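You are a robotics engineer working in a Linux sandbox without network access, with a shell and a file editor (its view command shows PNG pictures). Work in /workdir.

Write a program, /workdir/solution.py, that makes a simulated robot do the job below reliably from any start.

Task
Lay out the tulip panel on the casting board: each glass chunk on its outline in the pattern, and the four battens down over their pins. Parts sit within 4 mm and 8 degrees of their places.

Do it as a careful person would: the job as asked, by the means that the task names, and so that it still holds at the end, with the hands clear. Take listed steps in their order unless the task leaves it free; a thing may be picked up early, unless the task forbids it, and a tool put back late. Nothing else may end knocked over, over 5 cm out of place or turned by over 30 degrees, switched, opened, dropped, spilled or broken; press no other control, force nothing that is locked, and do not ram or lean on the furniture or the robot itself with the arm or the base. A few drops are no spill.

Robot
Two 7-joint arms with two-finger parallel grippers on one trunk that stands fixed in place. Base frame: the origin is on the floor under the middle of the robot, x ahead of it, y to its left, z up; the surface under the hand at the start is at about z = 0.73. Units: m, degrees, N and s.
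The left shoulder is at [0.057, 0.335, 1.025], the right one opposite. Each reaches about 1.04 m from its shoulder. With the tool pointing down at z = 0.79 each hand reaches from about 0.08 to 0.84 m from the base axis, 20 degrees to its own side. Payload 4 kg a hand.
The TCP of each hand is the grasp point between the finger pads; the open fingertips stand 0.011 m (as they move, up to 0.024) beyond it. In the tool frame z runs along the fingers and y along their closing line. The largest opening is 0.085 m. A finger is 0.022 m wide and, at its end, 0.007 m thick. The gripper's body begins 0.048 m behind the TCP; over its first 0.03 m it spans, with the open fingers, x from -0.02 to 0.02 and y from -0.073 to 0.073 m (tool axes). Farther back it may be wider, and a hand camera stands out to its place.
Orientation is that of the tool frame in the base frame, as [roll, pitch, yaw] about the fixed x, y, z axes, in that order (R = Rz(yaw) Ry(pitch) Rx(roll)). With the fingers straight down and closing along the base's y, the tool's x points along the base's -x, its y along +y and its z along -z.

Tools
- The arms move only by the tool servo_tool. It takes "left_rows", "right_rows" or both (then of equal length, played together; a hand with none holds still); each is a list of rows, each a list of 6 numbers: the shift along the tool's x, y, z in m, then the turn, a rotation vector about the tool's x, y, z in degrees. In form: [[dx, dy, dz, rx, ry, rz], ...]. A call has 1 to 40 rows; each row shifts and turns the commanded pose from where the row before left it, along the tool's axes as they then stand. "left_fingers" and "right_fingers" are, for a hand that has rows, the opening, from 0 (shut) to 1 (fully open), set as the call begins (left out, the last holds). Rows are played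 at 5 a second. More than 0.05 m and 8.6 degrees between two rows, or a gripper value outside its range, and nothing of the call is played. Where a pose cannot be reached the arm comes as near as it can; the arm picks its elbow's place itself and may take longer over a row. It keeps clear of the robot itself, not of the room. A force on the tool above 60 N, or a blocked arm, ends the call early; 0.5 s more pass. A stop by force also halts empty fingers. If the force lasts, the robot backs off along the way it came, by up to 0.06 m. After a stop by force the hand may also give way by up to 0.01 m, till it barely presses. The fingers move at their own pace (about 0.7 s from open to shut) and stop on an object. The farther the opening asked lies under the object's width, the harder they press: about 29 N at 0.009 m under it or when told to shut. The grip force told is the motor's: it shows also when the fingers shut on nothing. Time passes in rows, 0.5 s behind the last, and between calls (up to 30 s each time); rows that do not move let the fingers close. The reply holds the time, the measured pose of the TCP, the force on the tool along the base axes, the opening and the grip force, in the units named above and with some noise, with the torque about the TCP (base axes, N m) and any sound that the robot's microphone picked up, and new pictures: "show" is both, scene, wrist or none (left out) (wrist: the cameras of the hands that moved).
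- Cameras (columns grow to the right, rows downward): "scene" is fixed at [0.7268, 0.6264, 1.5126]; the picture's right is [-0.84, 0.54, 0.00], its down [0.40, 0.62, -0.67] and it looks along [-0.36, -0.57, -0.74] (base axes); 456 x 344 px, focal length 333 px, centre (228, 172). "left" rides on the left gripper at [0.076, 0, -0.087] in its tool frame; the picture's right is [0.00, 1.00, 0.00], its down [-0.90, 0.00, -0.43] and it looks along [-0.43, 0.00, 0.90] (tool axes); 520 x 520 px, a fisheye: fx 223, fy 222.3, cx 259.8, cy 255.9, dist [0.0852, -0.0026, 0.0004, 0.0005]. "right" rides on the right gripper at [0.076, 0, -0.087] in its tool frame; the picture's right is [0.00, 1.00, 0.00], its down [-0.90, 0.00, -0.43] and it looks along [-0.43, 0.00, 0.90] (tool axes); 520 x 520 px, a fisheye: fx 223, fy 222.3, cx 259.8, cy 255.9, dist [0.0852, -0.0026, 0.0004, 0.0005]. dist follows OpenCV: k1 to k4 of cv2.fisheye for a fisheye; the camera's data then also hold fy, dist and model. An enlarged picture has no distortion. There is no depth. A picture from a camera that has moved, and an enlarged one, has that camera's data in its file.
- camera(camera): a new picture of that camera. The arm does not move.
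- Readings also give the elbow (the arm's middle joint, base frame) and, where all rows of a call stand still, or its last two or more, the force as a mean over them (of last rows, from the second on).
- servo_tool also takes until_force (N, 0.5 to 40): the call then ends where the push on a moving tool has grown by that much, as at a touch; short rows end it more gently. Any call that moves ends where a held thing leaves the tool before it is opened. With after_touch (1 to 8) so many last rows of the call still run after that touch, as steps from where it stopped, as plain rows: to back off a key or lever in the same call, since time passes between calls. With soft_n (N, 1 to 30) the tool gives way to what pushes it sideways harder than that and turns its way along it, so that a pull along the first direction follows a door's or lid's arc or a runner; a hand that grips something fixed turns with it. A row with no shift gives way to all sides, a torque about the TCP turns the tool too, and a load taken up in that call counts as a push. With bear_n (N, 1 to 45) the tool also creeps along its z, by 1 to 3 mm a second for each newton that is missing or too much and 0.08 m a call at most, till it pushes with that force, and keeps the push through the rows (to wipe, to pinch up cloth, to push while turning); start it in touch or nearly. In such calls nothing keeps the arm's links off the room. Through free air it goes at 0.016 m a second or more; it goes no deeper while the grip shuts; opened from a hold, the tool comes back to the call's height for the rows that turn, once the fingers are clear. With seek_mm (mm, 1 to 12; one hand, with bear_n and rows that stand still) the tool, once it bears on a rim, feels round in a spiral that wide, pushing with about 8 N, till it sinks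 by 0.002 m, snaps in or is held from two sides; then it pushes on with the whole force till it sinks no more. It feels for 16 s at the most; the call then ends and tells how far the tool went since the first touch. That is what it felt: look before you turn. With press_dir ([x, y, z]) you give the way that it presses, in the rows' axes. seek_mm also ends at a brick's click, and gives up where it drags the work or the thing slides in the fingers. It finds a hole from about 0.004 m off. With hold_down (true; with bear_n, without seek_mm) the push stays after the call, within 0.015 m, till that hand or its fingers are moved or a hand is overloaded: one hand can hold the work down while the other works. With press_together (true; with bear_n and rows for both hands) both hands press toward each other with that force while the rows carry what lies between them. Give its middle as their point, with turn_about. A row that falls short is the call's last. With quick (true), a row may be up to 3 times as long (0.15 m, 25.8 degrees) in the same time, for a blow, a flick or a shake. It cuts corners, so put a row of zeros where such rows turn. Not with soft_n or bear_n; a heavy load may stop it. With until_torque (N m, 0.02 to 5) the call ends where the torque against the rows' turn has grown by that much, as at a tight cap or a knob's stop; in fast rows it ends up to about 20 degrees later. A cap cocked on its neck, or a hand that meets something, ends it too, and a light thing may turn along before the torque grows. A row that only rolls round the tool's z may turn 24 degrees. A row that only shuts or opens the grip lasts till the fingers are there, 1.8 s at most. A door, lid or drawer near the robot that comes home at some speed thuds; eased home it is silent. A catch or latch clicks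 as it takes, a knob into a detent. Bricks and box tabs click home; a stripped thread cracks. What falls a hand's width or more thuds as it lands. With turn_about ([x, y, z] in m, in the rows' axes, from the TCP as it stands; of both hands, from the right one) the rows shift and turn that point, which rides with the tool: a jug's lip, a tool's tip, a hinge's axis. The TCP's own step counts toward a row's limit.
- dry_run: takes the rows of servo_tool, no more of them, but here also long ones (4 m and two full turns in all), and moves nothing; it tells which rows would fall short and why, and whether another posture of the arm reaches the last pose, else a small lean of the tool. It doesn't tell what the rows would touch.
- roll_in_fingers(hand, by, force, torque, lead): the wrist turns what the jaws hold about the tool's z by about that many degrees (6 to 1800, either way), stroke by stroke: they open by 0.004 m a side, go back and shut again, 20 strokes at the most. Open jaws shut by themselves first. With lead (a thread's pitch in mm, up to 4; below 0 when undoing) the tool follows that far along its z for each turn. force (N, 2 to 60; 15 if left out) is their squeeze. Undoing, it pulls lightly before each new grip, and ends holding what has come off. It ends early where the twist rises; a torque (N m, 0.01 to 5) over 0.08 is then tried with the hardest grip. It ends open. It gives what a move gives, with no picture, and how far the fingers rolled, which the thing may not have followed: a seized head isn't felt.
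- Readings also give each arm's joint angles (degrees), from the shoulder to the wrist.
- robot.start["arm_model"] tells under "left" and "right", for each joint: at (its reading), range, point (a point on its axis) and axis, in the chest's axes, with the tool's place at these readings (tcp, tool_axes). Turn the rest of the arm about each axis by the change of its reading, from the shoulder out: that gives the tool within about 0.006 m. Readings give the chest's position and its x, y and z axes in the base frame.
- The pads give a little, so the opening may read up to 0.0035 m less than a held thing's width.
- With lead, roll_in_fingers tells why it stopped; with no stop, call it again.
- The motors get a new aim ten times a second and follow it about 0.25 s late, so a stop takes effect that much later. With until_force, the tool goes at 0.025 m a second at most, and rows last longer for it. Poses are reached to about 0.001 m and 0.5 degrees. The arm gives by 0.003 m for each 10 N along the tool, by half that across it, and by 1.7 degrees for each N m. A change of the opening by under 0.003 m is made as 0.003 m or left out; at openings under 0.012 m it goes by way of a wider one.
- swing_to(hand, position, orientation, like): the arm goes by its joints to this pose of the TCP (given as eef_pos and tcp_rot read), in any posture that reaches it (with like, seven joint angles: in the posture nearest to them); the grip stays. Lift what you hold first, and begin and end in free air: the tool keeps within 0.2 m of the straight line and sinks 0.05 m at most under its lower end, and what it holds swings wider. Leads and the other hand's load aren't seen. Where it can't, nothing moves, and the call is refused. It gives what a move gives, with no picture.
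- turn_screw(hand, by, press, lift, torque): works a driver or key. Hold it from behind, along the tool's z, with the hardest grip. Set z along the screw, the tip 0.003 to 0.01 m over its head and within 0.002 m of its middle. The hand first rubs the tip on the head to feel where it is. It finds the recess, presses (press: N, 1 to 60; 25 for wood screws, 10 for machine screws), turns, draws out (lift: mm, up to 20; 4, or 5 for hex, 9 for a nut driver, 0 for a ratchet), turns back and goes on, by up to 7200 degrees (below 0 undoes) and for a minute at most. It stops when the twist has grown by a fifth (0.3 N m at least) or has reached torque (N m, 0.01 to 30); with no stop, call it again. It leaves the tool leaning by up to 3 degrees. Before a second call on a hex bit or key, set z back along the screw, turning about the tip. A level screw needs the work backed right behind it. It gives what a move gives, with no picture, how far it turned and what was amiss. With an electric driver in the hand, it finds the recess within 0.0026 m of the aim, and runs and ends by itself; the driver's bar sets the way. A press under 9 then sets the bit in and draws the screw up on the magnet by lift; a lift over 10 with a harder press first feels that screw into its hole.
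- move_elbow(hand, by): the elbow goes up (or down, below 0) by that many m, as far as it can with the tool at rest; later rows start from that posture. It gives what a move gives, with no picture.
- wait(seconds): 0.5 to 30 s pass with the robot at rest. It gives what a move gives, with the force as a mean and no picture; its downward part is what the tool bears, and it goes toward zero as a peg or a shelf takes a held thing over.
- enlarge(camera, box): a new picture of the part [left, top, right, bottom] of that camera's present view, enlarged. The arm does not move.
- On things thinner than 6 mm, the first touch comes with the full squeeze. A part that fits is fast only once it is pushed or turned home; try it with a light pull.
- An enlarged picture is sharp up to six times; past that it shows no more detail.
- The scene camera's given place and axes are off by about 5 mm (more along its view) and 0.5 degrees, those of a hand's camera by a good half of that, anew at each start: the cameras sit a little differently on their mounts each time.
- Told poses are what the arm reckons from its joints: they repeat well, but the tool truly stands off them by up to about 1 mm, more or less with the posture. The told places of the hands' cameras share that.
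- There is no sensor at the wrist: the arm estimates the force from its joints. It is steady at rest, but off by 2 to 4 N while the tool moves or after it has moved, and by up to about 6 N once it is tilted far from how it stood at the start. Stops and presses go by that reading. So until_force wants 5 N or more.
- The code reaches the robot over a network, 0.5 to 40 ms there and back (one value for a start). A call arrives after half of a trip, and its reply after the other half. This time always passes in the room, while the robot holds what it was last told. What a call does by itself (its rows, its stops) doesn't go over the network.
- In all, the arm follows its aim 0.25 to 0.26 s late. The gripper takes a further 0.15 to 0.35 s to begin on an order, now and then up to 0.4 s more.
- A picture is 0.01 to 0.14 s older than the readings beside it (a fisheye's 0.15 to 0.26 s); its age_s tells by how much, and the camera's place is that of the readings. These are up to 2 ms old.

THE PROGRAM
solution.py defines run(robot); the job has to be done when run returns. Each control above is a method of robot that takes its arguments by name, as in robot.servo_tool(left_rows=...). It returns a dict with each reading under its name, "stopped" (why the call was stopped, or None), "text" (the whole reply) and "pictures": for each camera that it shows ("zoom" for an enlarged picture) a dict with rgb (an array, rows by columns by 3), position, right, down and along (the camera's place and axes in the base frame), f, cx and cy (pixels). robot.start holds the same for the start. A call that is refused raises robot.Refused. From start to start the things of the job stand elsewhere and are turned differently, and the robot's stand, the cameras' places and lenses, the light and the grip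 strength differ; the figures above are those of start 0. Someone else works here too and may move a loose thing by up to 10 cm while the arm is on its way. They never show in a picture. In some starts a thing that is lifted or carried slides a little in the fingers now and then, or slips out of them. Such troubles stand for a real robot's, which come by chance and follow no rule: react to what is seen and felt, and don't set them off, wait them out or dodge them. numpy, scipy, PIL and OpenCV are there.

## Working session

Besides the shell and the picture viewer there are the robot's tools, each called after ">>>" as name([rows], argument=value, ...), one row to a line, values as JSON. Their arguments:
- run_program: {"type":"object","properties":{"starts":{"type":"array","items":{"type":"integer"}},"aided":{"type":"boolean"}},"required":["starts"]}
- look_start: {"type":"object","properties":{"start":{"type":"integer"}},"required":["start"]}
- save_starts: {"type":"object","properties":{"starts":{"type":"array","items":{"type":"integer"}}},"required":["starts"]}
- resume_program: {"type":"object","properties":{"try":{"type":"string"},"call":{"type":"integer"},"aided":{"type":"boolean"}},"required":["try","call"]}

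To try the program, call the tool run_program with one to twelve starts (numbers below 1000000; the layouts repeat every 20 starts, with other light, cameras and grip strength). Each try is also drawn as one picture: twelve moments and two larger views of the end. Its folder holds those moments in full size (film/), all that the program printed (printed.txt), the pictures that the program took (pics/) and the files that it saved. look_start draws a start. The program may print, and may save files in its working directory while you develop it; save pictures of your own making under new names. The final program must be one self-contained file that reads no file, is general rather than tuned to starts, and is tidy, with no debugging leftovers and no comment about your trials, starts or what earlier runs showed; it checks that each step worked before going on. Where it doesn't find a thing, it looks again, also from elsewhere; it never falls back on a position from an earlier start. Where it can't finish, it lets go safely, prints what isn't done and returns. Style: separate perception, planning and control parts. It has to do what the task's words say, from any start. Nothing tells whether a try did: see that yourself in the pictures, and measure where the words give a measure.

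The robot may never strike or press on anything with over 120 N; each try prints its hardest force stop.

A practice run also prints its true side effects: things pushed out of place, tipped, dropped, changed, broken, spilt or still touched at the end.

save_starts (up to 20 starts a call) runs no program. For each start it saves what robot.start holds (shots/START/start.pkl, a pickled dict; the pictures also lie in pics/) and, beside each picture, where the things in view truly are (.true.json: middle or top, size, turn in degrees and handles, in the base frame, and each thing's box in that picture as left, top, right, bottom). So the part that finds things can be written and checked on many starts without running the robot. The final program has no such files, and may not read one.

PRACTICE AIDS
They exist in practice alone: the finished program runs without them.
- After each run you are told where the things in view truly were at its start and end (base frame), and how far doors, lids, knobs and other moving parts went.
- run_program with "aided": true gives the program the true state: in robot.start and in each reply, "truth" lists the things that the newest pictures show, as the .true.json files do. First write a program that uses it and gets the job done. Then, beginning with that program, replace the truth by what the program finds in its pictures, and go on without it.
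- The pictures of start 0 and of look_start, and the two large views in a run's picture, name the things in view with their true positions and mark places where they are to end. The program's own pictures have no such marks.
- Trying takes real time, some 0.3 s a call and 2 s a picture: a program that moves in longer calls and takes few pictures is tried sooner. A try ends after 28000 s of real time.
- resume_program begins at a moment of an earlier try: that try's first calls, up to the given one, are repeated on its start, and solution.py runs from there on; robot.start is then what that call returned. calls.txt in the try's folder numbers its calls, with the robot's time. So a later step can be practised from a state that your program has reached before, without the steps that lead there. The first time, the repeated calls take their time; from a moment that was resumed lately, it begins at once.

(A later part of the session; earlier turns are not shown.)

```bash
cd /workdir; cat src/c_parts.py src/c_plate.py
```

```text
# ---- What things are made of ----------------------------------------------------------

# Each material's hue (degrees), saturation and brightness, each with its spread; the spread of
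# the brightness is a factor. A material may look more than one way.
GLASS_HUES = {"red": -4, "orange": 27, "brown": 29, "yellow": 47, "green": 100, "teal": 179,
              "blue": -143, "purple": -90}
GLASS_BRIGHTNESS = {"orange": 0.5, "yellow": 0.5, "brown": 0.24}
PRINT_COLOURS = {"red": (193, 98, 113), "pink": (218, 154, 184), "orange": (223, 152, 97),
                 "blue": (89, 135, 210), "yellow": (224, 203, 107), "green": (127, 182, 113),
                 "teal": (90, 186, 195), "cream": (228, 225, 219), "brown": (164, 127, 102),
                 "purple": (160, 128, 212)}


def to_hsv(rgb):
    """Hue in degrees, and saturation and brightness from 0 to 1."""
    flat = np.asarray(rgb, np.float32).reshape(1, -1, 3) / 255
    return cv2.cvtColor(flat, cv2.COLOR_RGB2HSV).reshape(np.shape(rgb))


MATERIALS = [
    *((colour, hue, 3.5, saturation, spread, GLASS_BRIGHTNESS.get(colour, 0.31), 1.35)
      for colour, hue in GLASS_HUES.items() for saturation, spread in ((0.94, 0.07), (0.72, 0.14))),
    ("pink", -17, 8, 0.46, 0.08, 0.52, 1.4),
    ("cream", 43, 4, 0.25, 0.07, 0.52, 1.4),
    ("wood", 35, 2.5, 0.42, 0.10, 0.64, 1.3),
    ("wood", 37, 2.5, 0.78, 0.15, 0.28, 1.5),
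    ("grey", 0, 180, 0.01, 0.035, 0.6, 1.6),
    ("table", 148, 20, 0.23, 0.09, 0.35, 1.5),
    ("table", 135, 22, 0.5, 0.18, 0.14, 1.5),
    ("tray", 18, 10, 0.25, 0.12, 0.35, 1.35),
    ("tray", 28, 3.5, 0.55, 0.15, 0.24, 1.35),
]
COMMONNESS = {"grey": 2, "table": 4, "tray": 3}


def likelihood(shades, *material):
    """How well pixels, given as two chroma values and a brightness, suit a material."""
    hue, hue_spread, saturation, spread, brightness, factor = np.float32(material)
    a, b, seen = shades
    cos, sin = np.cos(np.radians(hue)), np.sin(np.radians(hue))
    noise = (0.006 + 0.004 / seen) ** 2
    along, across = noise + spread ** 2, noise + (saturation * np.radians(hue_spread)) ** 2
    miss = ((a * cos + b * sin - saturation) ** 2 / along + (b * cos - a * sin) ** 2 / across
            + (np.log(seen / brightness) / np.log(factor)) ** 2)
    return (1 + miss / 8) ** -5.5 / np.sqrt(along * across) / np.log(factor)


def material_maps(view):
    """For each material, how likely each pixel is to show it."""
    if "materials" not in view.cache:
        rgb = cv2.GaussianBlur(view.rgb / view.camera.white, (0, 0), 0.7)
        hue, saturation, brightness = np.moveaxis(to_hsv(rgb), -1, 0)
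        shades = np.array([*cv2.polarToCart(saturation, hue, angleInDegrees=True), brightness + 0.02])
        odds = {"other": np.full_like(hue, 0.15)}
        for name, *material in MATERIALS:
            odds[name] = odds.get(name, 0) + likelihood(shades, *material) * COMMONNESS.get(name, 1)
        for chunk in CHUNKS:
            outline = at_height(chunk.solid.outline * 1.25, -chunk.height / 2)
            printed = view.shadow(carry(view.board @ chunk.places[0], outline)) > 0
            ink = to_hsv(PRINT_COLOURS[chunk.colour])
            odds["other"][printed] += likelihood(shades[:, printed], ink[0], 3, ink[1], 0.06, ink[2], 1.2)
        # Glass seldom lies against wood or other glass, so those count little against it.
        plain = odds.pop("other") + odds.pop("grey") + odds.pop("table")
        tray = odds.pop("tray")
        rivals = sum(odds.values()) + tray
        maps = {name: own / (plain + own + 0.2 * (rivals - own)) for name, own in odds.items()}
        maps["wood"] *= np.clip(shades[2] / 0.65, 0, 1) ** 2 * odds["wood"] / (odds["wood"] + tray)
        view.cache["materials"] = maps
    return view.cache["materials"]


# ---- The parts ------------------------------------------------------------------------

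LEVELS = TABLE_Z + np.array([0, TRAY_HEIGHT, BOARD_HEIGHT])
MAP_STEP = 3 * MM
PLAINLY_THERE, THERE, RARITY = 0.55, 0.38, 0.05


def part_outline(kind, covers, lies, view):
    """The spots, outward ways and trust of the part's edges that this view should show."""
    eye = carry(inverse(lies), view.eye[None])[0]
    facing = (kind.solid.normals @ eye - kind.solid.offsets) / np.linalg.norm(eye)
    shown = np.clip(facing / 0.25, 0, 1)  # A face seen at a grazing angle is hard to make out.
    if kind.is_batten:  # Wood that looks upward is lit better, so all edges of the top show.
        shown *= np.clip(0.4 + 0.8 * kind.solid.normals @ lies[2, :3], 0.4, 1)
    points, ways, faces = kind.marks
    step = shown[faces[:, 0]] - shown[faces[:, 1]] * (faces[:, 0] != faces[:, 1])
    across = unit(np.cross(ways, points - eye)) * np.sign(step)[:, None] @ lies[:3, :3].T
    spots = carry(lies, points)
    used = np.flatnonzero(np.abs(step) > 0.3)
    used = used[view.shows(spots[used], covers)]
    spots, trust = spots[used], step[used] ** 2
    if not kind.is_batten:  # The line printed round a chunk's place confuses edges near it.
        behind = view.on_level(spots, view.board[2, 3])
        own = carry(inverse(view.board @ kind.places[0]), behind) * (1, 1, 0)
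        trust[kind.solid.distance(own[:, None]) < 2.5 * MM] *= 0.2
    return spots, across[used], trust


def part_edges(kind, covers, lies, view, reach):
    """A wide search for the part's edges goes by its material, a narrow one by its top's look."""
    if "shades" not in view.cache:
        rgb = cv2.GaussianBlur(view.rgb.astype(np.float32), (0, 0), 0.7)
        view.cache["shades"] = rgb - 0.6 * rgb.mean(2, keepdims=True)

    def likeness(pixels):
        top = view.project(carry(lies, kind.marks[0][::3] * 0.5) + UP * 6 * MM)
        unlike = sample(view.cache["shades"], pixels) - np.median(sample(view.cache["shades"], top), 0)
        return -1.6 * np.log(np.linalg.norm(unlike, axis=-1) + 10)

    shade = partial(sample, material_maps(view)[kind.colour]) if reach > FINE[0] else likeness
    return find_edges(view, *part_outline(kind, covers, lies, view), reach, shade)


def fit_part(kind, lies, views, covers, *how):
    return fit_pose(partial(part_edges, kind, covers), lies, kind.radius, views, *how)


def colour_match(kind, lies, views, covers):
    """How much more of the part's material lies just within its edges than just outside them."""
    total, count = 0, 5
    for view in views:
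        spots, across, trust = part_outline(kind, covers, lies, view)
        probes = spots[:, None] + np.array([[-4], [-2], [2], [4]]) * MM * across[:, None]
        material = sample(material_maps(view)[kind.colour], view.project(probes))
        total += trust @ material @ (0.5, 0.5, -0.5, -0.5)
        count += trust.sum()
    return total / count


def agreement(kind, lies, views, covers):
    """How well the pictures show the part at this pose: from 0 (not at all) to about 1."""
    totals, counts = np.zeros(2), np.array([4.0, 2.0])
    for view in views:
        edges, hits = checked_edges(partial(part_edges, kind, covers), lies, view)
        off_holes = carry(inverse(lies), edges.spots)[:, None, :2] - kind.holes[:, :2]
        on_hole = (np.linalg.norm(off_holes, axis=-1) < 1.1 * HOLE_RADIUS).any(1)
        totals += np.bincount(on_hole, hits, 2)
        counts += np.bincount(on_hole, edges.trust, 2)
    score = totals[0] / counts[0]
    score += 0.4 * (totals[1] - 0.4 * score * (counts[1] - 2)) / counts[1]  # Holes tell top from side.
    return score * np.clip(colour_match(kind, lies, views, covers) / 0.45, 0, 1)


def levels_under(lies, board):
    """The heights of the floors on which a part at this place may be lying."""
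    own = carry(inverse(board), lies[None, :3, 3]) * (1, 1, 0)
    return LEVELS[2:] if BOARD.distance(own) < MM else LEVELS[:2]


def laid_flat(kind, lies, levels):
    """The part laid on its lowest face, on the nearest of the levels."""
    downward = kind.solid.normals @ lies[:3, :3].T
    face = downward[:, 2].argmin()
    heights = levels + kind.solid.offsets[face]
    height = heights[np.abs(heights - lies[2, 3]).argmin()]
    return shifted(turned(lies, np.cross(downward[face], -UP)), UP * (height - lies[2, 3]))


def settle(kind, lies, views, covers):
    """The part's likeliest pose near a rough one, with its score: flat, or else propped up."""
    levels = levels_under(lies, views[0].board)
    flat = fit_part(kind, laid_flat(kind, lies, levels), views, covers, FINE, LEVEL)
    free = fit_part(kind, lies, views, covers, np.r_[ROUGH, FINE[0], FINE], FREE)
    found = [(agreement(kind, flat, views, covers), flat)]
    flat = laid_flat(kind, free, levels)
    lifts = (carry(free, kind.solid.corners) - carry(flat, kind.solid.corners))[:, 2]
    if np.ptp(lifts) < 6 * MM and np.abs(lifts.mean()) < 5 * MM:
        flat = fit_part(kind, flat, views, covers, FINE[1:], LEVEL)
        found.append((agreement(kind, flat, views, covers), flat))
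    else:
        drop = min(levels - lowest([(kind.solid, free)]), key=abs)
        found.append((agreement(kind, free, views, covers) - RARITY * (1 + 2 * (abs(drop) > 4 * MM)),
                      shifted(free, UP * drop * (abs(drop) < 4 * MM))))
    score, lies = max(found, key=lambda item: item[0])
    return score - RARITY * (1 - (lies @ kind.symmetries)[:, 2, 2].max()), lies


def material_from_above(kind, views, grid, covers):
    """A map of how likely the cells of a level grid are to be of the part's material."""
    total, count = np.zeros((2, *grid.shape[:2]), np.float32)
    for view in views:
        pixels = view.project(grid)
        clear = sample(view.clear, pixels)
        total += sample(material_maps(view)[kind.colour], pixels) * clear
        count += clear
    for solid, lies in covers:
        corners = (carry(lies, solid.corners) - grid[0, 0])[:, :2] / MAP_STEP
        hull = cv2.convexHull(np.round(corners).astype(np.int32))
        cv2.polylines(cv2.fillConvexPoly(total, hull, 0), [hull], True, 0, 3)
    return total / (count + 0.7)


def part_guesses(kind, views, low, high, floor, covers):
    """Rough poses: where a map of the part's material looks like one of its footprints."""
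    grid = level_grid(low, high, MAP_STEP, floor + 11 * MM)
    seen = material_from_above(kind, views, grid, covers)
    dense = cv2.blur(seen, (5, 5))
    if dense.max() < 0.2:
        return []
    half = int(kind.radius / MAP_STEP) + 5
    left, top, width, height = cv2.boundingRect(np.uint8(dense > 0.55 * dense.max()))
    grid = grid[top:top + height, left:left + width]
    seen = np.pad(seen, half)[top:top + height + 2 * half, left:left + width + 2 * half]
    guesses = []
    for rest in kind.rests:
        found = []
        for yaw in np.arange(0, 180 if kind.is_batten else 360, 3 if kind.is_batten else 12) * DEG:
            lies = pose(rotvec=UP * yaw) @ rest
            corners = carry(lies, kind.solid.corners)[:, :2] / MAP_STEP + half
            inside = np.zeros((2 * half + 1,) * 2, np.float32)
            hull = cv2.convexHull(np.round(corners * 8).astype(np.int32))
            cv2.fillConvexPoly(inside, hull, 1, shift=3)
            ring = cv2.dilate(inside, np.ones((9, 9))) - cv2.dilate(inside, np.ones((3, 3)))
            match = cv2.matchTemplate(seen, inside / inside.sum() - ring / ring.sum(), cv2.TM_CCORR)
            for _ in range(3):
                row, column = np.unravel_index(match.argmax(), match.shape)
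                found.append((match[row, column], shifted(lies, [*grid[row, column, :2], floor])))
                match[max(0, row - 10):row + 11, max(0, column - 10):column + 11] = -1
        guesses += distinct(kind, found, 20 * MM, 60 * DEG)
    return [lies for match, lies in guesses if match > 0.1]


def distinct(kind, scored, distance, angle):
    """The (score, pose) pairs, best first, without those that are near a better one."""
    kept = []
    for value, lies in sorted(scored, key=lambda item: -item[0]):
        if all(np.linalg.norm(lies[:3, 3] - other[:3, 3]) > distance
               or kind.apart(lies, other)[1] > angle for _, other in kept):
            kept.append((value, lies))
        if len(kept) == 6:
            break
    return kept


def find_part(kind, views, low, high, covers):
    """The part's likeliest pose within the bounds, with its score; it may lie on other parts."""
    found = [(0, None)]
    for floor in LEVELS[1] - 2 * MM, LEVELS[2] + 14 * MM:
        if max(score for score, _ in found) < PLAINLY_THERE:
            rough = [fit_part(kind, lies, views, covers, ROUGH, UNTILTED)
                     for lies in part_guesses(kind, views, low, high, floor, covers)]
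            rough = [(colour_match(kind, lies, views, covers), lies) for lies in rough]
            found += [settle(kind, lies, views, covers)
                      for match, lies in distinct(kind, rough, 3 * MM, 10 * DEG) if match > 0.15]
    return max(found, key=lambda item: item[0])


# ---- The casting board ----------------------------------------------------------------

WORK_AREA = np.array([(0.12, -0.80), (0.95, 0.70)])


def search_board(view):
    """The rough pose of the board, from matching its print in all turns, and how well it fits."""
    step = 4 * MM

    def features(rgb):
        rgb = cv2.GaussianBlur(rgb.astype(np.float32), (0, 0), 1.0) + 10
        total = rgb.sum(2)
        return np.dstack([(rgb[..., 0] - rgb[..., 1]) / total, (rgb[..., 2] - rgb[..., 1]) / total,
                          0.08 * np.log(total)])

    grid = level_grid(*WORK_AREA, step, TABLE_Z + BOARD_HEIGHT)
    seen = features(sample(view.rgb, view.project(grid)))
    half = 30
    best = (-1.0, None)
    for yaw in np.arange(0, 360, 5) * DEG:
        drawn = np.full((2 * half + 1, 2 * half + 1, 3), 222, np.uint8)
        for colour, outline in OUTLINES.items():
            corners = carry(pose(rotvec=UP * yaw), at_height(outline, 0))[:, :2] * MM / step + half
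            cv2.fillConvexPoly(drawn, np.round(corners * 16).astype(np.int32),
                               PRINT_COLOURS[colour], cv2.LINE_AA, 4)
        match = cv2.matchTemplate(seen, features(drawn)[3:-3, 3:-3], cv2.TM_CCOEFF_NORMED)
        row, column = np.unravel_index(match.argmax(), match.shape)
        if match[row, column] > best[0]:
            best = (match[row, column], pose(grid[row + half - 3, column + half - 3], UP * yaw))
    return best[1], best[0]


def board_marks():
    """Points on the printed lines and on the rim of the board, with their outward normals."""
    printed = [along_polygon(np.array(o) * MM, 5 * MM, 3.5 * MM) for o in OUTLINES.values()]
    rim = along_polygon(BOARD.outline - np.sign(BOARD.outline) * BOARD_BEVEL, 5 * MM, 8 * MM)
    points, normals = (at_height(np.vstack([m[k] for m in printed + [rim]]), 0) for k in (0, 1))
    return points, normals, np.arange(len(points)) >= len(points) - len(rim[0])


MARK_POINTS, MARK_NORMALS, MARK_ON_RIM = board_marks()


def board_edges(riders, covers, board, view, reach):
    """The board's print, its far rims, and the edges of its riders: (kind, pose on the board) pairs."""
    solids = [(kind.solid, board @ lies) for kind, lies in riders]
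    spots, normals = carry(board, MARK_POINTS), MARK_NORMALS @ board[:3, :3].T
    rays = unit(spots - view.eye)
    usable = view.shows(spots, [*solids, *covers, *pins(board)]) & (rays[:, 2] < -0.45)
    across = unit(np.cross(rays, np.cross(UP, normals)))
    on_far_rim = MARK_ON_RIM & ((rays * normals).sum(1) > 0)

    def brightness(pixels):
        return 2 * np.log(sample(view.rgb, pixels).max(-1) + np.float32(20))

    found = [find_edges(view, spots[used], across[used], np.ones(used.sum()), reach, brightness, is_line)
             for used, is_line in ((usable & ~MARK_ON_RIM, True), (usable & on_far_rim, False))]
    for i, (kind, lies) in enumerate(riders):
        edges = part_edges(kind, [*solids[:i], *solids[i + 1:], *covers], board @ lies, view, reach)
        found.append(edges._replace(trust=0.3 * edges.trust))
    return Edges(*map(np.concatenate, zip(*found)))


def track_board(board, views, riders, covers, reaches, freedom=LEVEL):
    """The board's pose, from a guess that is within the first reach; or None."""
    edges_of = partial(board_edges, riders, covers)
    board = fit_pose(edges_of, board, 0.1, views, reaches, freedom)
    checks = [checked_edges(edges_of, board, view) for view in views]
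    is_seen = all(hits.sum() > 0.5 * (edges.trust.sum() + 10) for edges, hits in checks)
    return board if is_seen else None


def paper_white(view, board):
    """The colour of the bare paper in this view, scaled to a mean of 1."""
    spots = carry(board, along_polygon(rectangle(0.226, 0.176), 5 * MM)[0] @ np.eye(2, 3))
    colours = sample(view.rgb, view.project(spots[view.shows(spots)])).astype(float)
    white = np.median(colours / np.maximum(colours.mean(1, keepdims=True), 1), axis=0)
    return white / white.mean()


def fit_mount(views, boards):
    """The camera's error on its mount and the board's pose, from sightings in several postures."""
    in_camera = np.array([inverse(view.pose) @ board for view, board in zip(views, boards)])
    told = np.array([view.told for view in views])

    def unpack(x):
        board = pose([*boards[0][:2, 3] + x[6:8] * MM, TABLE_Z + BOARD_HEIGHT + x[8] * MM],
                     UP * (yaw_of(boards[0]) + x[9] * DEG))
        return pose(x[:3] * MM, x[3:6] * DEG), board

    def misses(x):
        mount, board = unpack(x)
        error = inverse(told @ mount) @ board @ inverse(in_camera)
        return np.r_[error[:, :3, 3].ravel() / (0.4 * MM), rotvec_of(error).ravel() / (0.1 * DEG),
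                     x[:3] / 3, x[3:6] / 0.4, x[8] / 0.7]

    return unpack(least_squares(misses, np.zeros(10), loss="soft_l1", f_scale=2).x)
```

```bash
cd /workdir; cat src/c_track.py src/d_motion.py
```

```text
# ---- What is known of the table -------------------------------------------------------

FOUND, CONFIRMED = 0.35, 0.3


@dataclass(eq=False)
class Part:
    """One of the panel's parts. `lies` is None while it is held or has not been found."""
    kind: Kind
    lies: np.ndarray = None
    last_seen: np.ndarray = None
    tries: int = 0
    passed_over: int = 0


class Bench:
    """The board's pose and the parts' poses, kept up to date from pictures."""

    def __init__(self):
        self.board = pose()
        self.parts = [Part(kind) for kind in CHUNKS + BATTENS for _ in kind.places]
        self.level_spots = []  # Off the board, where a part has been seen lying flat.

    def others(self, part=None):
        return [(other.kind.solid, other.lies) for other in self.parts
                if other is not part and other.lies is not None]

    def is_on_board(self, lies):
        return BOARD.distance(carry(inverse(self.board), lies[None, :3, 3]) * (1, 1, 0)) < MM

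    def homes(self, kind):
        return np.array([self.board @ place @ turn for place in kind.places for turn in kind.symmetries])

    def is_home(self, part, distance, angle):
        return part.lies is not None and any(
            (np.array(part.kind.apart(part.lies, self.board @ place)) < (distance, angle)).all()
            for place in part.kind.places)

    def move_board(self, board):
        """Take a new pose of the board; what lies on it has moved with it."""
        for part in self.parts:
            if part.lies is not None and self.is_on_board(part.lies):
                part.lies = board @ inverse(self.board) @ part.lies
        self.board = board

    def follow_board(self, view, covers=()):
        """Bring the board's pose up to date from a view; False if it isn't where it was."""
        board = track_board(view, self.board, [*self.others(), *covers])
        if board is not None:
            self.move_board(pose(board[:3, 3], UP * yaw_of(board)))
            view.board = self.board
        return board is not None

    def confirm(self, part, views):
        """Whether the part is seen about where it was; if so, its place is brought up to date."""
        covers = self.others(part)
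        lies = fit_part(part.kind, part.lies, views, covers, FINE, LEVEL)
        distance, angle = part.kind.apart(lies, part.lies)
        is_there = (distance < 6 * MM and angle < 10 * DEG
                    and agreement(part.kind, lies, views, covers) > CONFIRMED)
        if is_there:
            part.lies = lies
        return is_there

    def find(self, part, views, centre, reach):
        """Look for the part anew within reach of the centre; whether it was found."""
        lies, score = find_part(part.kind, views, centre[:2] - reach, centre[:2] + reach, LEVELS,
                                self.others(part))
        part.lies = lies if score > FOUND else None
        if part.lies is not None:
            part.last_seen = lies[:3, 3]
            if lies[2, 2] > np.cos(DEG) and not self.is_on_board(lies):
                self.level_spots.append(lies[:3, 3] - UP * part.kind.height / 2)
        return part.lies is not None

    def revise(self, views, centre, reach):
        """Check the parts believed to be near the centre, then look there for all that are missing."""
        for part in self.parts:
            is_near = part.lies is not None and np.linalg.norm(part.lies[:3, 3] - centre) < 0.7 * reach
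            if is_near and not self.confirm(part, views):
                part.lies = None
        for part in self.parts:
            if part.lies is None:
                self.find(part, views, centre, reach)


# ======================================================================================
# Planning
# ======================================================================================

# ---- Ways for the arms ----------------------------------------------------------------

POINTING_DOWN = pose(rotvec=(0, np.pi, 0))
EASY_POSTURE = np.array([0, 25, 0, 90, 0, 65, 0]) * DEG
JOINT_MARGINS = np.array([5, 5, 5, 5, 5, 5, 6]) * DEG
LEAST_ELBOW_BEND, MOST_ELBOW_SWING = 22 * DEG, 85 * DEG


def heading_and_lean(tool):
    """Split a tool's orientation into a turn about the vertical and a lean that turns with it."""
    turn = Rotation.from_matrix((tool @ POINTING_DOWN.T)[:3, :3])
    heading = wrapped(2 * np.arctan2(*turn.as_quat()[2:]))
    return heading, (Rotation.from_rotvec(-UP * heading) * turn).as_rotvec()


def route(start, goal, step=35 * MM, long_way=False):
    """The tool's poses, row by row, on a straight way. A part that is level at both ends stays so."""
    (heading, lean), (goal_heading, goal_lean) = heading_and_lean(start), heading_and_lean(goal)
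    twist = wrapped(goal_heading - heading)
    if long_way:
        twist -= np.copysign(2 * np.pi, twist)
    shift = goal[:3, 3] - start[:3, 3]
    turn = abs(twist) + np.linalg.norm(goal_lean - lean)
    count = int(max(np.linalg.norm(shift) / step, turn / (8 * DEG))) + 1
    share = np.arange(1, count + 1)[:, None] / count
    return (pose(start[:3, 3] + share * shift, UP * (heading + share * twist))
            @ pose(rotvec=lean + share * (goal_lean - lean)) @ POINTING_DOWN)


def route_by(start, *legs):
    """The tool's poses along straight legs, each given as (goal, length of a row)."""
    starts = [start, *(goal for goal, _ in legs)]
    return np.concatenate([route(begin, *leg) for begin, leg in zip(starts, legs)])


def viewpoint(chain, target, heading, distance):
    """A tool pose in the arm's reach from which its camera looks straight at the target; or None.

    The tool is upright and has the given heading, as nearly as the arm allows.
    """
    sideways = unit(np.cross(UP, target - chain.shoulder))
    for lean, twist in product((0, 14, -14, 28, -28), (0, 25, -25)):
        tool = pose(rotvec=sideways * lean * DEG) @ pose(rotvec=UP * (heading + twist * DEG))
        tool = tool @ POINTING_DOWN
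        tool = shifted(tool, target - carry(tool @ CAMERA_ON_TOOL, UP[None] * distance)[0])
        if chain.posture_for(tool) is not None:
            return tool
    return None


class Chain:
    """An arm's joints, for foreseeing what the robot's controller will do with them."""

    def __init__(self, model, chest):
        self.modelled_at = np.radians(model["at"])
        self.points = carry(chest, np.array(model["point"]))
        self.axes = unit(np.array(model["axis"])) @ chest[:3, :3].T
        self.tool = chest @ frame(model["tcp"], *model["tool_axes"][:2])
        self.least, self.most = np.radians(model["range"]).T + [JOINT_MARGINS, -JOINT_MARGINS]
        self.least[3] = LEAST_ELBOW_BEND
        self.shoulder, elbow, wrist = self.points[1:6:2]
        self.hand_length = np.linalg.norm(self.tool[:3, 3] - wrist)
        self.arm_length = np.linalg.norm(elbow - self.shoulder) + np.linalg.norm(wrist - elbow)
        self.easy_tool = self.forward(EASY_POSTURE)[0]

    def forward(self, joints):
        """The tool's pose and its Jacobian."""
        turns = pose(rotvec=self.axes * (joints - self.modelled_at)[:, None])
        turns[:, :3, 3] = self.points - np.einsum("nij,nj->ni", turns[:, :3, :3], self.points)
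        links = np.array(list(accumulate(turns, np.matmul)))
        tool = links[-1] @ self.tool
        axes = np.einsum("nij,nj->ni", links[:, :3, :3], self.axes)
        points = np.einsum("nij,nj->ni", links[:, :3, :3], self.points) + links[:, :3, 3]
        return tool, np.hstack([np.cross(axes, tool[:3, 3] - points), axes]).T

    def follow(self, joints, path):
        """The posture after the path, by least joint motion; None where a joint would run out."""
        least, most = np.minimum(self.least, joints - DEG), np.maximum(self.most, joints + DEG)
        for goal in [*path, path[-1], path[-1]]:
            tool, jacobian = self.forward(joints)
            error = np.r_[goal[:3, 3] - tool[:3, 3], rotvec_of(goal @ inverse(tool))]
            joints = joints + np.linalg.pinv(jacobian) @ error
            if (joints < least).any() or (joints > most).any():
                return None
        return joints if np.linalg.norm(error) < 2 * MM else None

    def way_to(self, joints, start, goal):
        """The path that strains the arm least, turning either way round, and the posture after it."""
        best = (np.inf, None, None)
        for long_way in (False, True):
            path = route(start, goal, long_way=long_way)
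            ends = self.follow(joints, path) if len(path) * 2 * DEG < best[0] else None
            if ends is not None and abs(ends[2]) < MOST_ELBOW_SWING:
                strain = len(path) * 2 * DEG + abs(ends[2]) + 0.2 * abs(ends[6])
                best = min(best, (strain, path, ends), key=lambda way: way[0])
        return best[1:]

    def may_reach(self, tools):
        """A quick test of the wrist's distance alone."""
        wrists = tools[..., :3, 3] - self.hand_length * tools[..., :3, 2]
        distance = np.linalg.norm(wrists - self.shoulder, axis=-1)
        return (distance > 0.3 * self.arm_length) & (distance < 0.98 * self.arm_length)

    def posture_for(self, *goals):
        """An easy posture at the last of the tool poses, by way of the others; or None."""
        joints = EASY_POSTURE if self.may_reach(np.array(goals)).all() else None
        for start, goal in zip([self.easy_tool, *goals], goals):
            if joints is not None:
                joints = self.way_to(joints, start, goal)[1]
        return joints
```

```bash
cd /workdir; cat src/e_plan.py src/f_control.py
```

```text
# ---- Ways to hold a part --------------------------------------------------------------

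WIDEST_HOLD = 50 * MM
GRIP_DEPTHS = np.array([6, 8, 10, 13, 16, 20]) * MM
LEAST_PATCH, FULL_PATCH = 60 * MM ** 2, 280 * MM ** 2


def overlap(a, b):
    """The area that two convex sets of plane points share, and its corners."""
    area, corners = cv2.intersectConvexConvex(*(cv2.convexHull(np.float32(p / MM)) for p in (a, b)))
    return (area * MM ** 2, corners[:, 0] * MM) if area > 1 else (0.0, np.zeros((1, 2)))


def holds_from(kind, faces, tool):
    """Holds on two opposite faces with the tool turned this way: (pose, width, cost) each."""
    solid = kind.solid
    width = solid.offsets[faces].sum()
    on_face = np.abs(solid.corners @ solid.normals[faces].T - solid.offsets[faces]) < 1e-6
    area, common = overlap(*(solid.corners[on] @ tool[:3, [0, 2]] for on in on_face.T))
    if area < LEAST_PATCH:
        return
    pad = rectangle(PAD_WIDTH, PAD_LENGTH) - (0, PAD_LENGTH / 2)
    across = solid.offsets[faces] @ (0.5, -0.5)
    for along in np.arange(-7, 8) * max(kind.radius / 10, 4 * MM):
        first_touch = overlap(common, rectangle(PAD_WIDTH, 1) + (along, 0))[1][:, 1].min()
        for tip in first_touch + GRIP_DEPTHS:
            area, patch = overlap(common, pad + (along, tip))
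            if area > LEAST_PATCH:
                lever = np.linalg.norm(patch.mean(0)) / (0.5 * kind.radius)
                cost = 3 * max(0, 1 - area / FULL_PATCH) ** 2 + lever ** 2
                yield tool @ pose((along, across, tip - tip_reach(width))), width, cost


@cache
def holds_of(kind):
    """All sound holds on a part: the tool's poses in its frame, the widths and the costs."""
    normals, found = kind.solid.normals, []
    pairs = [list(faces) for faces in permutations(range(len(normals)), 2)
             if normals[faces[0]] @ normals[faces[1]] < -0.999
             and kind.solid.offsets[list(faces)].sum() < WIDEST_HOLD]
    for faces in pairs:
        closing = normals[faces[0]] - normals[faces[1]]
        square_on = kind.lengthwise if 0 in faces else UP
        for pitch in np.arange(0, 360, 15) * DEG:
            tool = frame((0, 0, 0), np.cross(closing, square_on), closing) @ pose(rotvec=(0, pitch, 0))
            found += holds_from(kind, faces, tool)
    holds, widths, costs = map(np.array, zip(*found))
    roomy = gap([(PALM, holds)], [(kind.solid, pose())]) > 5 * MM
    return holds[roomy], widths[roomy], costs[roomy]


# ---- Moves ----------------------------------------------------------------------------

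SLAB = box((-2000, 2000), (-2000, 2000), (-100, 0))
LEAST_SPARE, MOST_SPARE = 1.75 * MM, 7 * MM
MOST_LEAN = 52 * DEG
HOVER = 72 * MM
STAND_OFF = 140 * MM
MEETING_PLACE = np.array([0.45, 0, TABLE_Z + 0.11])


@dataclass
class Grip:
    """A hand's hold on a part, and how far its fingers open round it."""
    hand: str
    hold: np.ndarray
    width: float
    opening: float


@dataclass
class Move:
    """How a part is taken and put down; `meeting` is its pose if it changes hands on the way."""
    take: Grip
    put: Grip
    goal: np.ndarray
    meeting: np.ndarray = None


def backed(tools, distance):
    return tools @ pose((0, 0, -distance))


def strain(chain, tools):
    """What it costs an arm to lean and to stretch to these tool poses."""
    lean = np.arccos(np.clip(-tools[..., 2, 2], -1, 1))
    far = np.linalg.norm(tools[..., :2, 3] - chain.shoulder[:2], axis=-1)
    return np.where((lean < MOST_LEAN) & chain.may_reach(tools), (lean / (25 * DEG)) ** 2 + far, np.inf)


def crowding(room, least, ample):
    return np.where(room > least, 3 * np.maximum(0, 1 - room / ample) ** 2, np.inf)


def cheapest(costs, surcharge, build, batch_size=250, most=4000):
    """What `build` makes of the cheapest option that it accepts; None if it accepts none.

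    Options are indices into `costs`. The `surcharge` is dear to work out, so it is asked for in
    batches and only as long as an option may still win.
    """
    order = np.argsort(costs, axis=None)[:min(np.isfinite(costs).sum(), most)]
    least, best = np.inf, None
    for first in range(0, len(order), batch_size):
        batch = np.unravel_index(order[first:first + batch_size], costs.shape)
        if costs[batch][0] >= least:
            break
        totals = costs[batch] + surcharge(*batch)
        for i in np.argsort(totals):
            built = build(*(index[i] for index in batch)) if totals[i] < least else None
            if built is not None:
                least, best = totals[i], built
    return best


class Planner:
    """Plans the moves of one part among the other things, which are (solid, pose) pairs."""

    def __init__(self, kind, things, board, chains):
        self.kind, self.board, self.chains = kind, board, chains
        self.parts = things
        self.things = things + [(PIN, board @ pose(foot)) for foot in PIN_FEET]
        self.holds, self.widths, self.costs = holds_of(kind)
        self.out_of_reach = set()

    def free(self, goals, margin, heed_pins=True):
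        """Those of the goals at which the part would be clear of the others by the margin."""
        others = self.things if heed_pins else self.parts
        return goals[np.broadcast_to(gap([(self.kind.solid, goals)], others) > margin, len(goals))]

    def floors(self, lies=None):
        """What may be under the fingers. A tilted part lies across an edge, which it bridges."""
        under = pose(UP * (TABLE_Z + TRAY_HEIGHT))
        if lies is not None:
            normals = self.kind.solid.normals @ lies[:3, :3].T
            face = normals[:, 2].argmin()
            if normals[face, 2] > -np.cos(4 * DEG):
                side = np.cross(normals[face], UP)
                under = frame(lies[:3, 3] + normals[face] * self.kind.solid.offsets[face],
                              side, np.cross(side, normals[face]))
        return [(SLAB, pose(UP * TABLE_Z)), (SLAB, under), (BOARD, self.board)]

    def fit_in(self, tools, widths, floors, least, ample):
        """What the lack of room round the hand costs, and how far its fingers may open there."""
        spots = tools[..., :3, 3].reshape(-1, 3)
        near = [(solid, lies) for solid, lies in self.things
                if solid.distance(carry(inverse(lies), spots)) < 0.1]
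        room = gap(gripper(tools, widths), near)
        openings = widths + 2 * np.clip(room / 2, LEAST_SPARE, MOST_SPARE)
        above = gap(gripper(tools, widths) + gripper(tools, openings, ()), floors)
        return crowding(room, least, ample) + crowding(above, 2 * MM, 5.5 * MM) / 2, openings

    def taking(self, lies, index):
        return self.fit_in(lies @ self.holds[index], self.widths[index], self.floors(lies),
                           3 * MM, 14 * MM)

    def putting(self, goals, index):
        return self.fit_in(goals @ self.holds[index], self.widths[index], self.floors(), 0, 7 * MM)

    def grip(self, hand, index, fit):
        return Grip(hand, self.holds[index], self.widths[index], float(fit[1]))

    def reaches(self, hand, *stops):
        """Whether the arm gets to each of the (tool pose, distance) stops from that far back."""
        for tool, distance in stops:
            key = (hand, distance, *(tool[:3, :3] * 10).round().ravel(), *(tool[:3, 3] * 20).round())
            if (key in self.out_of_reach
                    or self.chains[hand].posture_for(backed(tool, distance), tool,
                                                     shifted(tool, UP * HOVER)) is None):
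                self.out_of_reach.add(key)
                return False
        return True

    def one_handed(self, lies, goals):
        """The best move of the part from where it lies to one of the goals; or None."""
        turns = 0.1 * angle_between(lies, goals)[:, None]
        costs = np.array([self.costs + turns + strain(self.chains[hand], lies @ self.holds)
                          + strain(self.chains[hand], goals[:, None] @ self.holds) for hand in HANDS])

        def surcharge(_, goal, index):
            return self.taking(lies, index)[0] + self.putting(goals[goal], index)[0]

        def build(side, goal, index):
            hand, goal, hold = HANDS[side], goals[goal], self.holds[index]
            if self.reaches(hand, (lies @ hold, HOVER), (goal @ hold, 0)):
                return Move(self.grip(hand, index, self.taking(lies, index)),
                            self.grip(hand, index, self.putting(goal, index)), goal)
            return None

        return cheapest(costs, surcharge, build)

    def putting_down(self, grip, goals):
        """The best move of a part that is already held to one of the goals; or None."""
        tools = goals @ grip.hold
        costs, openings = self.fit_in(tools, np.full(len(goals), grip.width), self.floors(), 0, 14 * MM)

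        def build(goal):
            put = Grip(grip.hand, grip.hold, grip.width, openings[goal])
            return Move(grip, put, goals[goal]) if self.reaches(grip.hand, (tools[goal], 0)) else None

        return cheapest(strain(self.chains[grip.hand], tools), costs.take, build)

    def two_handed(self, lies, goals):
        """The best move in which the part is turned over by changing hands in the air; or None."""
        for giver, taker in sorted((HANDS, HANDS[::-1]), key=lambda hands: np.linalg.norm(
                self.chains[hands[0]].shoulder - lies[:3, 3])):
            taking = self.costs + strain(self.chains[giver], lies @ self.holds)
            putting = self.costs + strain(self.chains[taker], goals[:, None] @ self.holds)
            first = np.flatnonzero(np.isfinite(taking))
            goal, second = np.nonzero(np.isfinite(putting))
            if len(first) and len(second):
                costs = np.add.outer(taking[first] + self.taking(lies, first)[0],
                                     putting[goal, second] + self.putting(goals[goal], second)[0])
                move = self._hand_over(lies, (giver, first), (taker, second), goals[goal], costs)
                if move is not None:
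                    return move
        return None

    def _hand_over(self, lies, giving, taking, goals, costs):
        """The cheapest pair of the two hands' holds in which they keep clear of each other."""
        (giver, first), (taker, second) = giving, taking
        a, b = self.holds[first, None], self.holds[None, second]
        lengthwise = np.cross(a[..., :3, 1], b[..., :3, 1])
        apart, wrists_apart = (((backed(a, back)[..., :3, 3] - backed(b, back)[..., :3, 3])
                                * lengthwise).sum(-1) for back in (0, 0.1))
        promising = (np.abs(apart) > PAD_WIDTH + 4 * MM) & (wrists_apart * np.sign(apart) > 40 * MM)

        def hand(index):
            return gripper(self.holds[index], self.widths[index] + 2 * MOST_SPARE)

        def surcharge(i, j):
            return crowding(gap(hand(first[i]), hand(second[j])), 3 * MM, 8 * MM)

        def build(i, j):
            take, put = self.holds[first[i]], self.holds[second[j]]
            if self.reaches(giver, (lies @ take, HOVER)) and self.reaches(taker, (goals[j] @ put, 0)):
                for meeting in meetings(lies, take, put, giver):
                    if (self.reaches(giver, (meeting @ take, STAND_OFF))
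                            and self.reaches(taker, (meeting @ put, STAND_OFF))):
                        return Move(self.grip(giver, first[i], self.taking(lies, first[i])),
                                    self.grip(taker, second[j], self.putting(goals[j], second[j])),
                                    goals[j], meeting)
            return None

        return cheapest(np.where(promising, costs, np.inf), surcharge, build, most=20000)


def meetings(lies, take, put, giver):
    """Poses of a part in the air at which the two hands lean alike, each from its own side."""
    held = frame((0, 0, 0), take[:3, 2] - put[:3, 2], take[:3, 2] + put[:3, 2])
    inward = -1 if giver == "left" else 1
    for share, angle in product((0.4, 0.7, 1), np.array([0, 30, -30, 60, -60]) * DEG):
        place = MEETING_PLACE + (1 - share) * (lies[:3, 3] - MEETING_PLACE) * (1, 1, 0)
        yield frame(place, (np.sin(angle), inward * np.cos(angle), 0), -UP) @ inverse(held)


# ======================================================================================
# Control
# ======================================================================================

SAFE_Z = TABLE_Z + 60 * MM
SWING_Z = TABLE_Z + 0.22
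TOUCH_FORCE, SEATING_FORCE = 8, 14


class Trouble(Exception):
    """A step did not go as planned. The job answers by looking again and planning anew."""


class Hand:
    """One arm with its gripper and its camera."""

    def __init__(self, robot, name):
        self.robot, self.name = robot, name
        start = robot.start
        chest = frame(start["chest position"], *start["chest axes"][:2])
        self.chain = Chain(start["arm_model"][name], chest)
        self.camera = Camera()
        self.side = 1 if name == "left" else -1
        self.part = self.grip = None  # What the hand holds, and how.
        self._read(start)

    def _read(self, reply):
        turn = Rotation.from_euler("xyz", reply[f"{self.name}_tcp_rot"], degrees=True)
        self.tool = pose(reply[f"{self.name}_eef_pos"], turn.as_rotvec())
        self.joints = np.radians(reply[f"{self.name}_joint angles"])
        self.width = reply[f"{self.name}_grip_width"]
        if self.part is not None and self.width < self.grip.width - 5 * MM:
            part, self.part = self.part, None
            part.last_seen = np.r_[self.tool[:2, 3], part.last_seen[2]]
            raise Trouble(f"the {part.kind.name} slipped out of the fingers")

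    @property
    def heading(self):
        return heading_and_lean(self.tool)[0]

    def load(self, tools):
        """What the hand holds, as a list of (solid, pose), with the tool at these poses."""
        return [] if self.part is None else [(self.part.kind.solid, tools @ inverse(self.grip.hold))]

    def lifted(self, tools):
        """The tool poses, raised till the hand and its load clear all that lies on the table."""
        pieces = gripper(tools, self.width) + gripper(tools, 0.0, ()) + self.load(tools)
        return shifted(tools, np.maximum(0, SAFE_Z - lowest(pieces))[..., None] * UP)

    def is_at(self, goal, within=3 * MM):
        return (np.linalg.norm(goal[:3, 3] - self.tool[:3, 3]) < within
                and angle_between(goal, self.tool) < 2 * DEG)

    def play(self, path, opening=None, **options):
        """Send the tool along the poses; gives the reason if the robot stopped early."""
        steps = inverse(np.array([self.tool, *path[:-1]])) @ path
        rows = np.hstack([steps[:, :3, 3], rotvec_of(steps) / DEG]).round(6).tolist()
        if opening is not None:
            options[f"{self.name}_fingers"] = float(np.clip(opening / FULL_OPENING, 0, 1))
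        for first in range(0, len(rows), 40):
            reply = self.robot.servo_tool(**{f"{self.name}_rows": rows[first:first + 40]}, **options)
            self._read(reply)
            if reply["stopped"]:
                return reply["stopped"]
        return None

    def open_to(self, opening):
        self.play([self.tool], opening)

    def rise(self):
        top = self.lifted(self.tool)
        if not self.is_at(top):
            self.play(route(self.tool, top, 15 * MM))

    def back_off(self, distance):
        self.play(route(self.tool, backed(self.tool, distance), 15 * MM))

    def travel(self, goal, opening=None):
        """Rise clear of the work and go to the goal, or to the lowest safe place above it."""
        self.rise()
        goal = self.lifted(goal)
        path, _ = self.chain.way_to(self.joints, self.tool, goal)
        if path is not None:
            stopped = self.play([*self.lifted(path), goal], opening)
            if self.is_at(goal):
                return
            if stopped and "force" in stopped:
                raise Trouble(f"the {self.name} hand was stopped: {stopped}")
        self._swing(goal)
        stopped = self.play([*route(self.tool, goal), goal], opening)
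        if not self.is_at(goal):
            raise Trouble(f"the {self.name} hand did not get there: {stopped}")

    def _swing(self, goal):
        """Rise, and take an easy posture high above the goal."""
        start, end = (shifted(tool, UP * max(0, SWING_Z - tool[2, 3])) for tool in (self.tool, goal))
        posture = self.chain.posture_for(goal, end)
        if posture is None:
            raise Trouble(f"the {self.name} hand can't reach that far")
        self.play(route(self.tool, start))
        turn = Rotation.from_matrix(end[:3, :3]).as_euler("xyz", degrees=True)
        try:
            self._read(self.robot.swing_to(hand=self.name, position=end[:3, 3].tolist(),
                                           orientation=turn.tolist(),
                                           like=np.degrees(posture).tolist()))
        except self.robot.Refused as refusal:
            raise Trouble(f"the {self.name} arm can't swing there: {refusal}") from None

    def rest(self):
        """Withdraw to the arm's own side, clear of the work and of the other arm."""
        place = np.array([0.38, 0.52 * self.side, TABLE_Z + 0.3])
        if np.linalg.norm(self.tool[:3, 3] - place) > 30 * MM:
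            heading = self.heading if abs(self.heading) > 60 * DEG else np.pi
            self.travel(pose(place, UP * heading) @ POINTING_DOWN)

    def take(self, part, grip, lies):
        """From straight behind it, feel the way to the grip on the part, and shut the fingers."""
        tool = lies @ grip.hold
        distance = np.linalg.norm(tool[:3, 3] - self.tool[:3, 3])
        path = route_by(self.tool, (backed(tool, 0.7 * distance), 10 * MM), (tool, 4 * MM), (tool, MM))
        self.play(path, until_force=TOUCH_FORCE)
        if self.is_at(tool, 2 * MM):
            self.open_to(0)
            if -4 * MM < self.width - grip.width < 2 * MM:
                self.part, self.grip, part.lies = part, grip, None
                return
            self.open_to(grip.opening)
        self.back_off(distance)
        raise Trouble(f"the {self.name} hand did not get hold of the {part.kind.name}")

    def lower(self, goal, aside=np.zeros(3), force=TOUCH_FORCE):
        """Feel down till the load bears; gives how far above its goal it then is.

        Till just above the pins the load keeps `aside` of its goal.
        """
        tool = goal @ self.grip.hold
        above = shifted(tool, UP * (PIN_HEIGHT + 4 * MM))
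        path = route_by(self.tool, (self.lifted(shifted(tool, aside)), 10 * MM),
                        (shifted(above, aside), 5 * MM), (above, 2 * MM), (above, MM),
                        (shifted(tool, UP * -4 * MM), 1.6 * MM))
        self.play(path, until_force=force)
        return self.tool[2, 3] - tool[2, 3]

    def let_go(self, opening):
        """Open the fingers; the part is then taken to lie where the hand had it."""
        part, self.part = self.part, None
        part.lies = self.tool @ inverse(self.grip.hold)
        part.last_seen = part.lies[:3, 3]
        self.open_to(opening)

    def look(self, half_size=None):
        """A new picture: the middle of the camera's view enlarged, or all of it."""
        if half_size is None:
            picture = self.robot.camera(camera=self.name)["pictures"][self.name]
        else:
            part = [260 - half_size, 256 - half_size, 260 + half_size, 256 + half_size]
            picture = self.robot.enlarge(camera=self.name, box=part)["pictures"]["zoom"]
        return View(picture, self.camera, gripper(self.tool, self.width, [PALM]))
```

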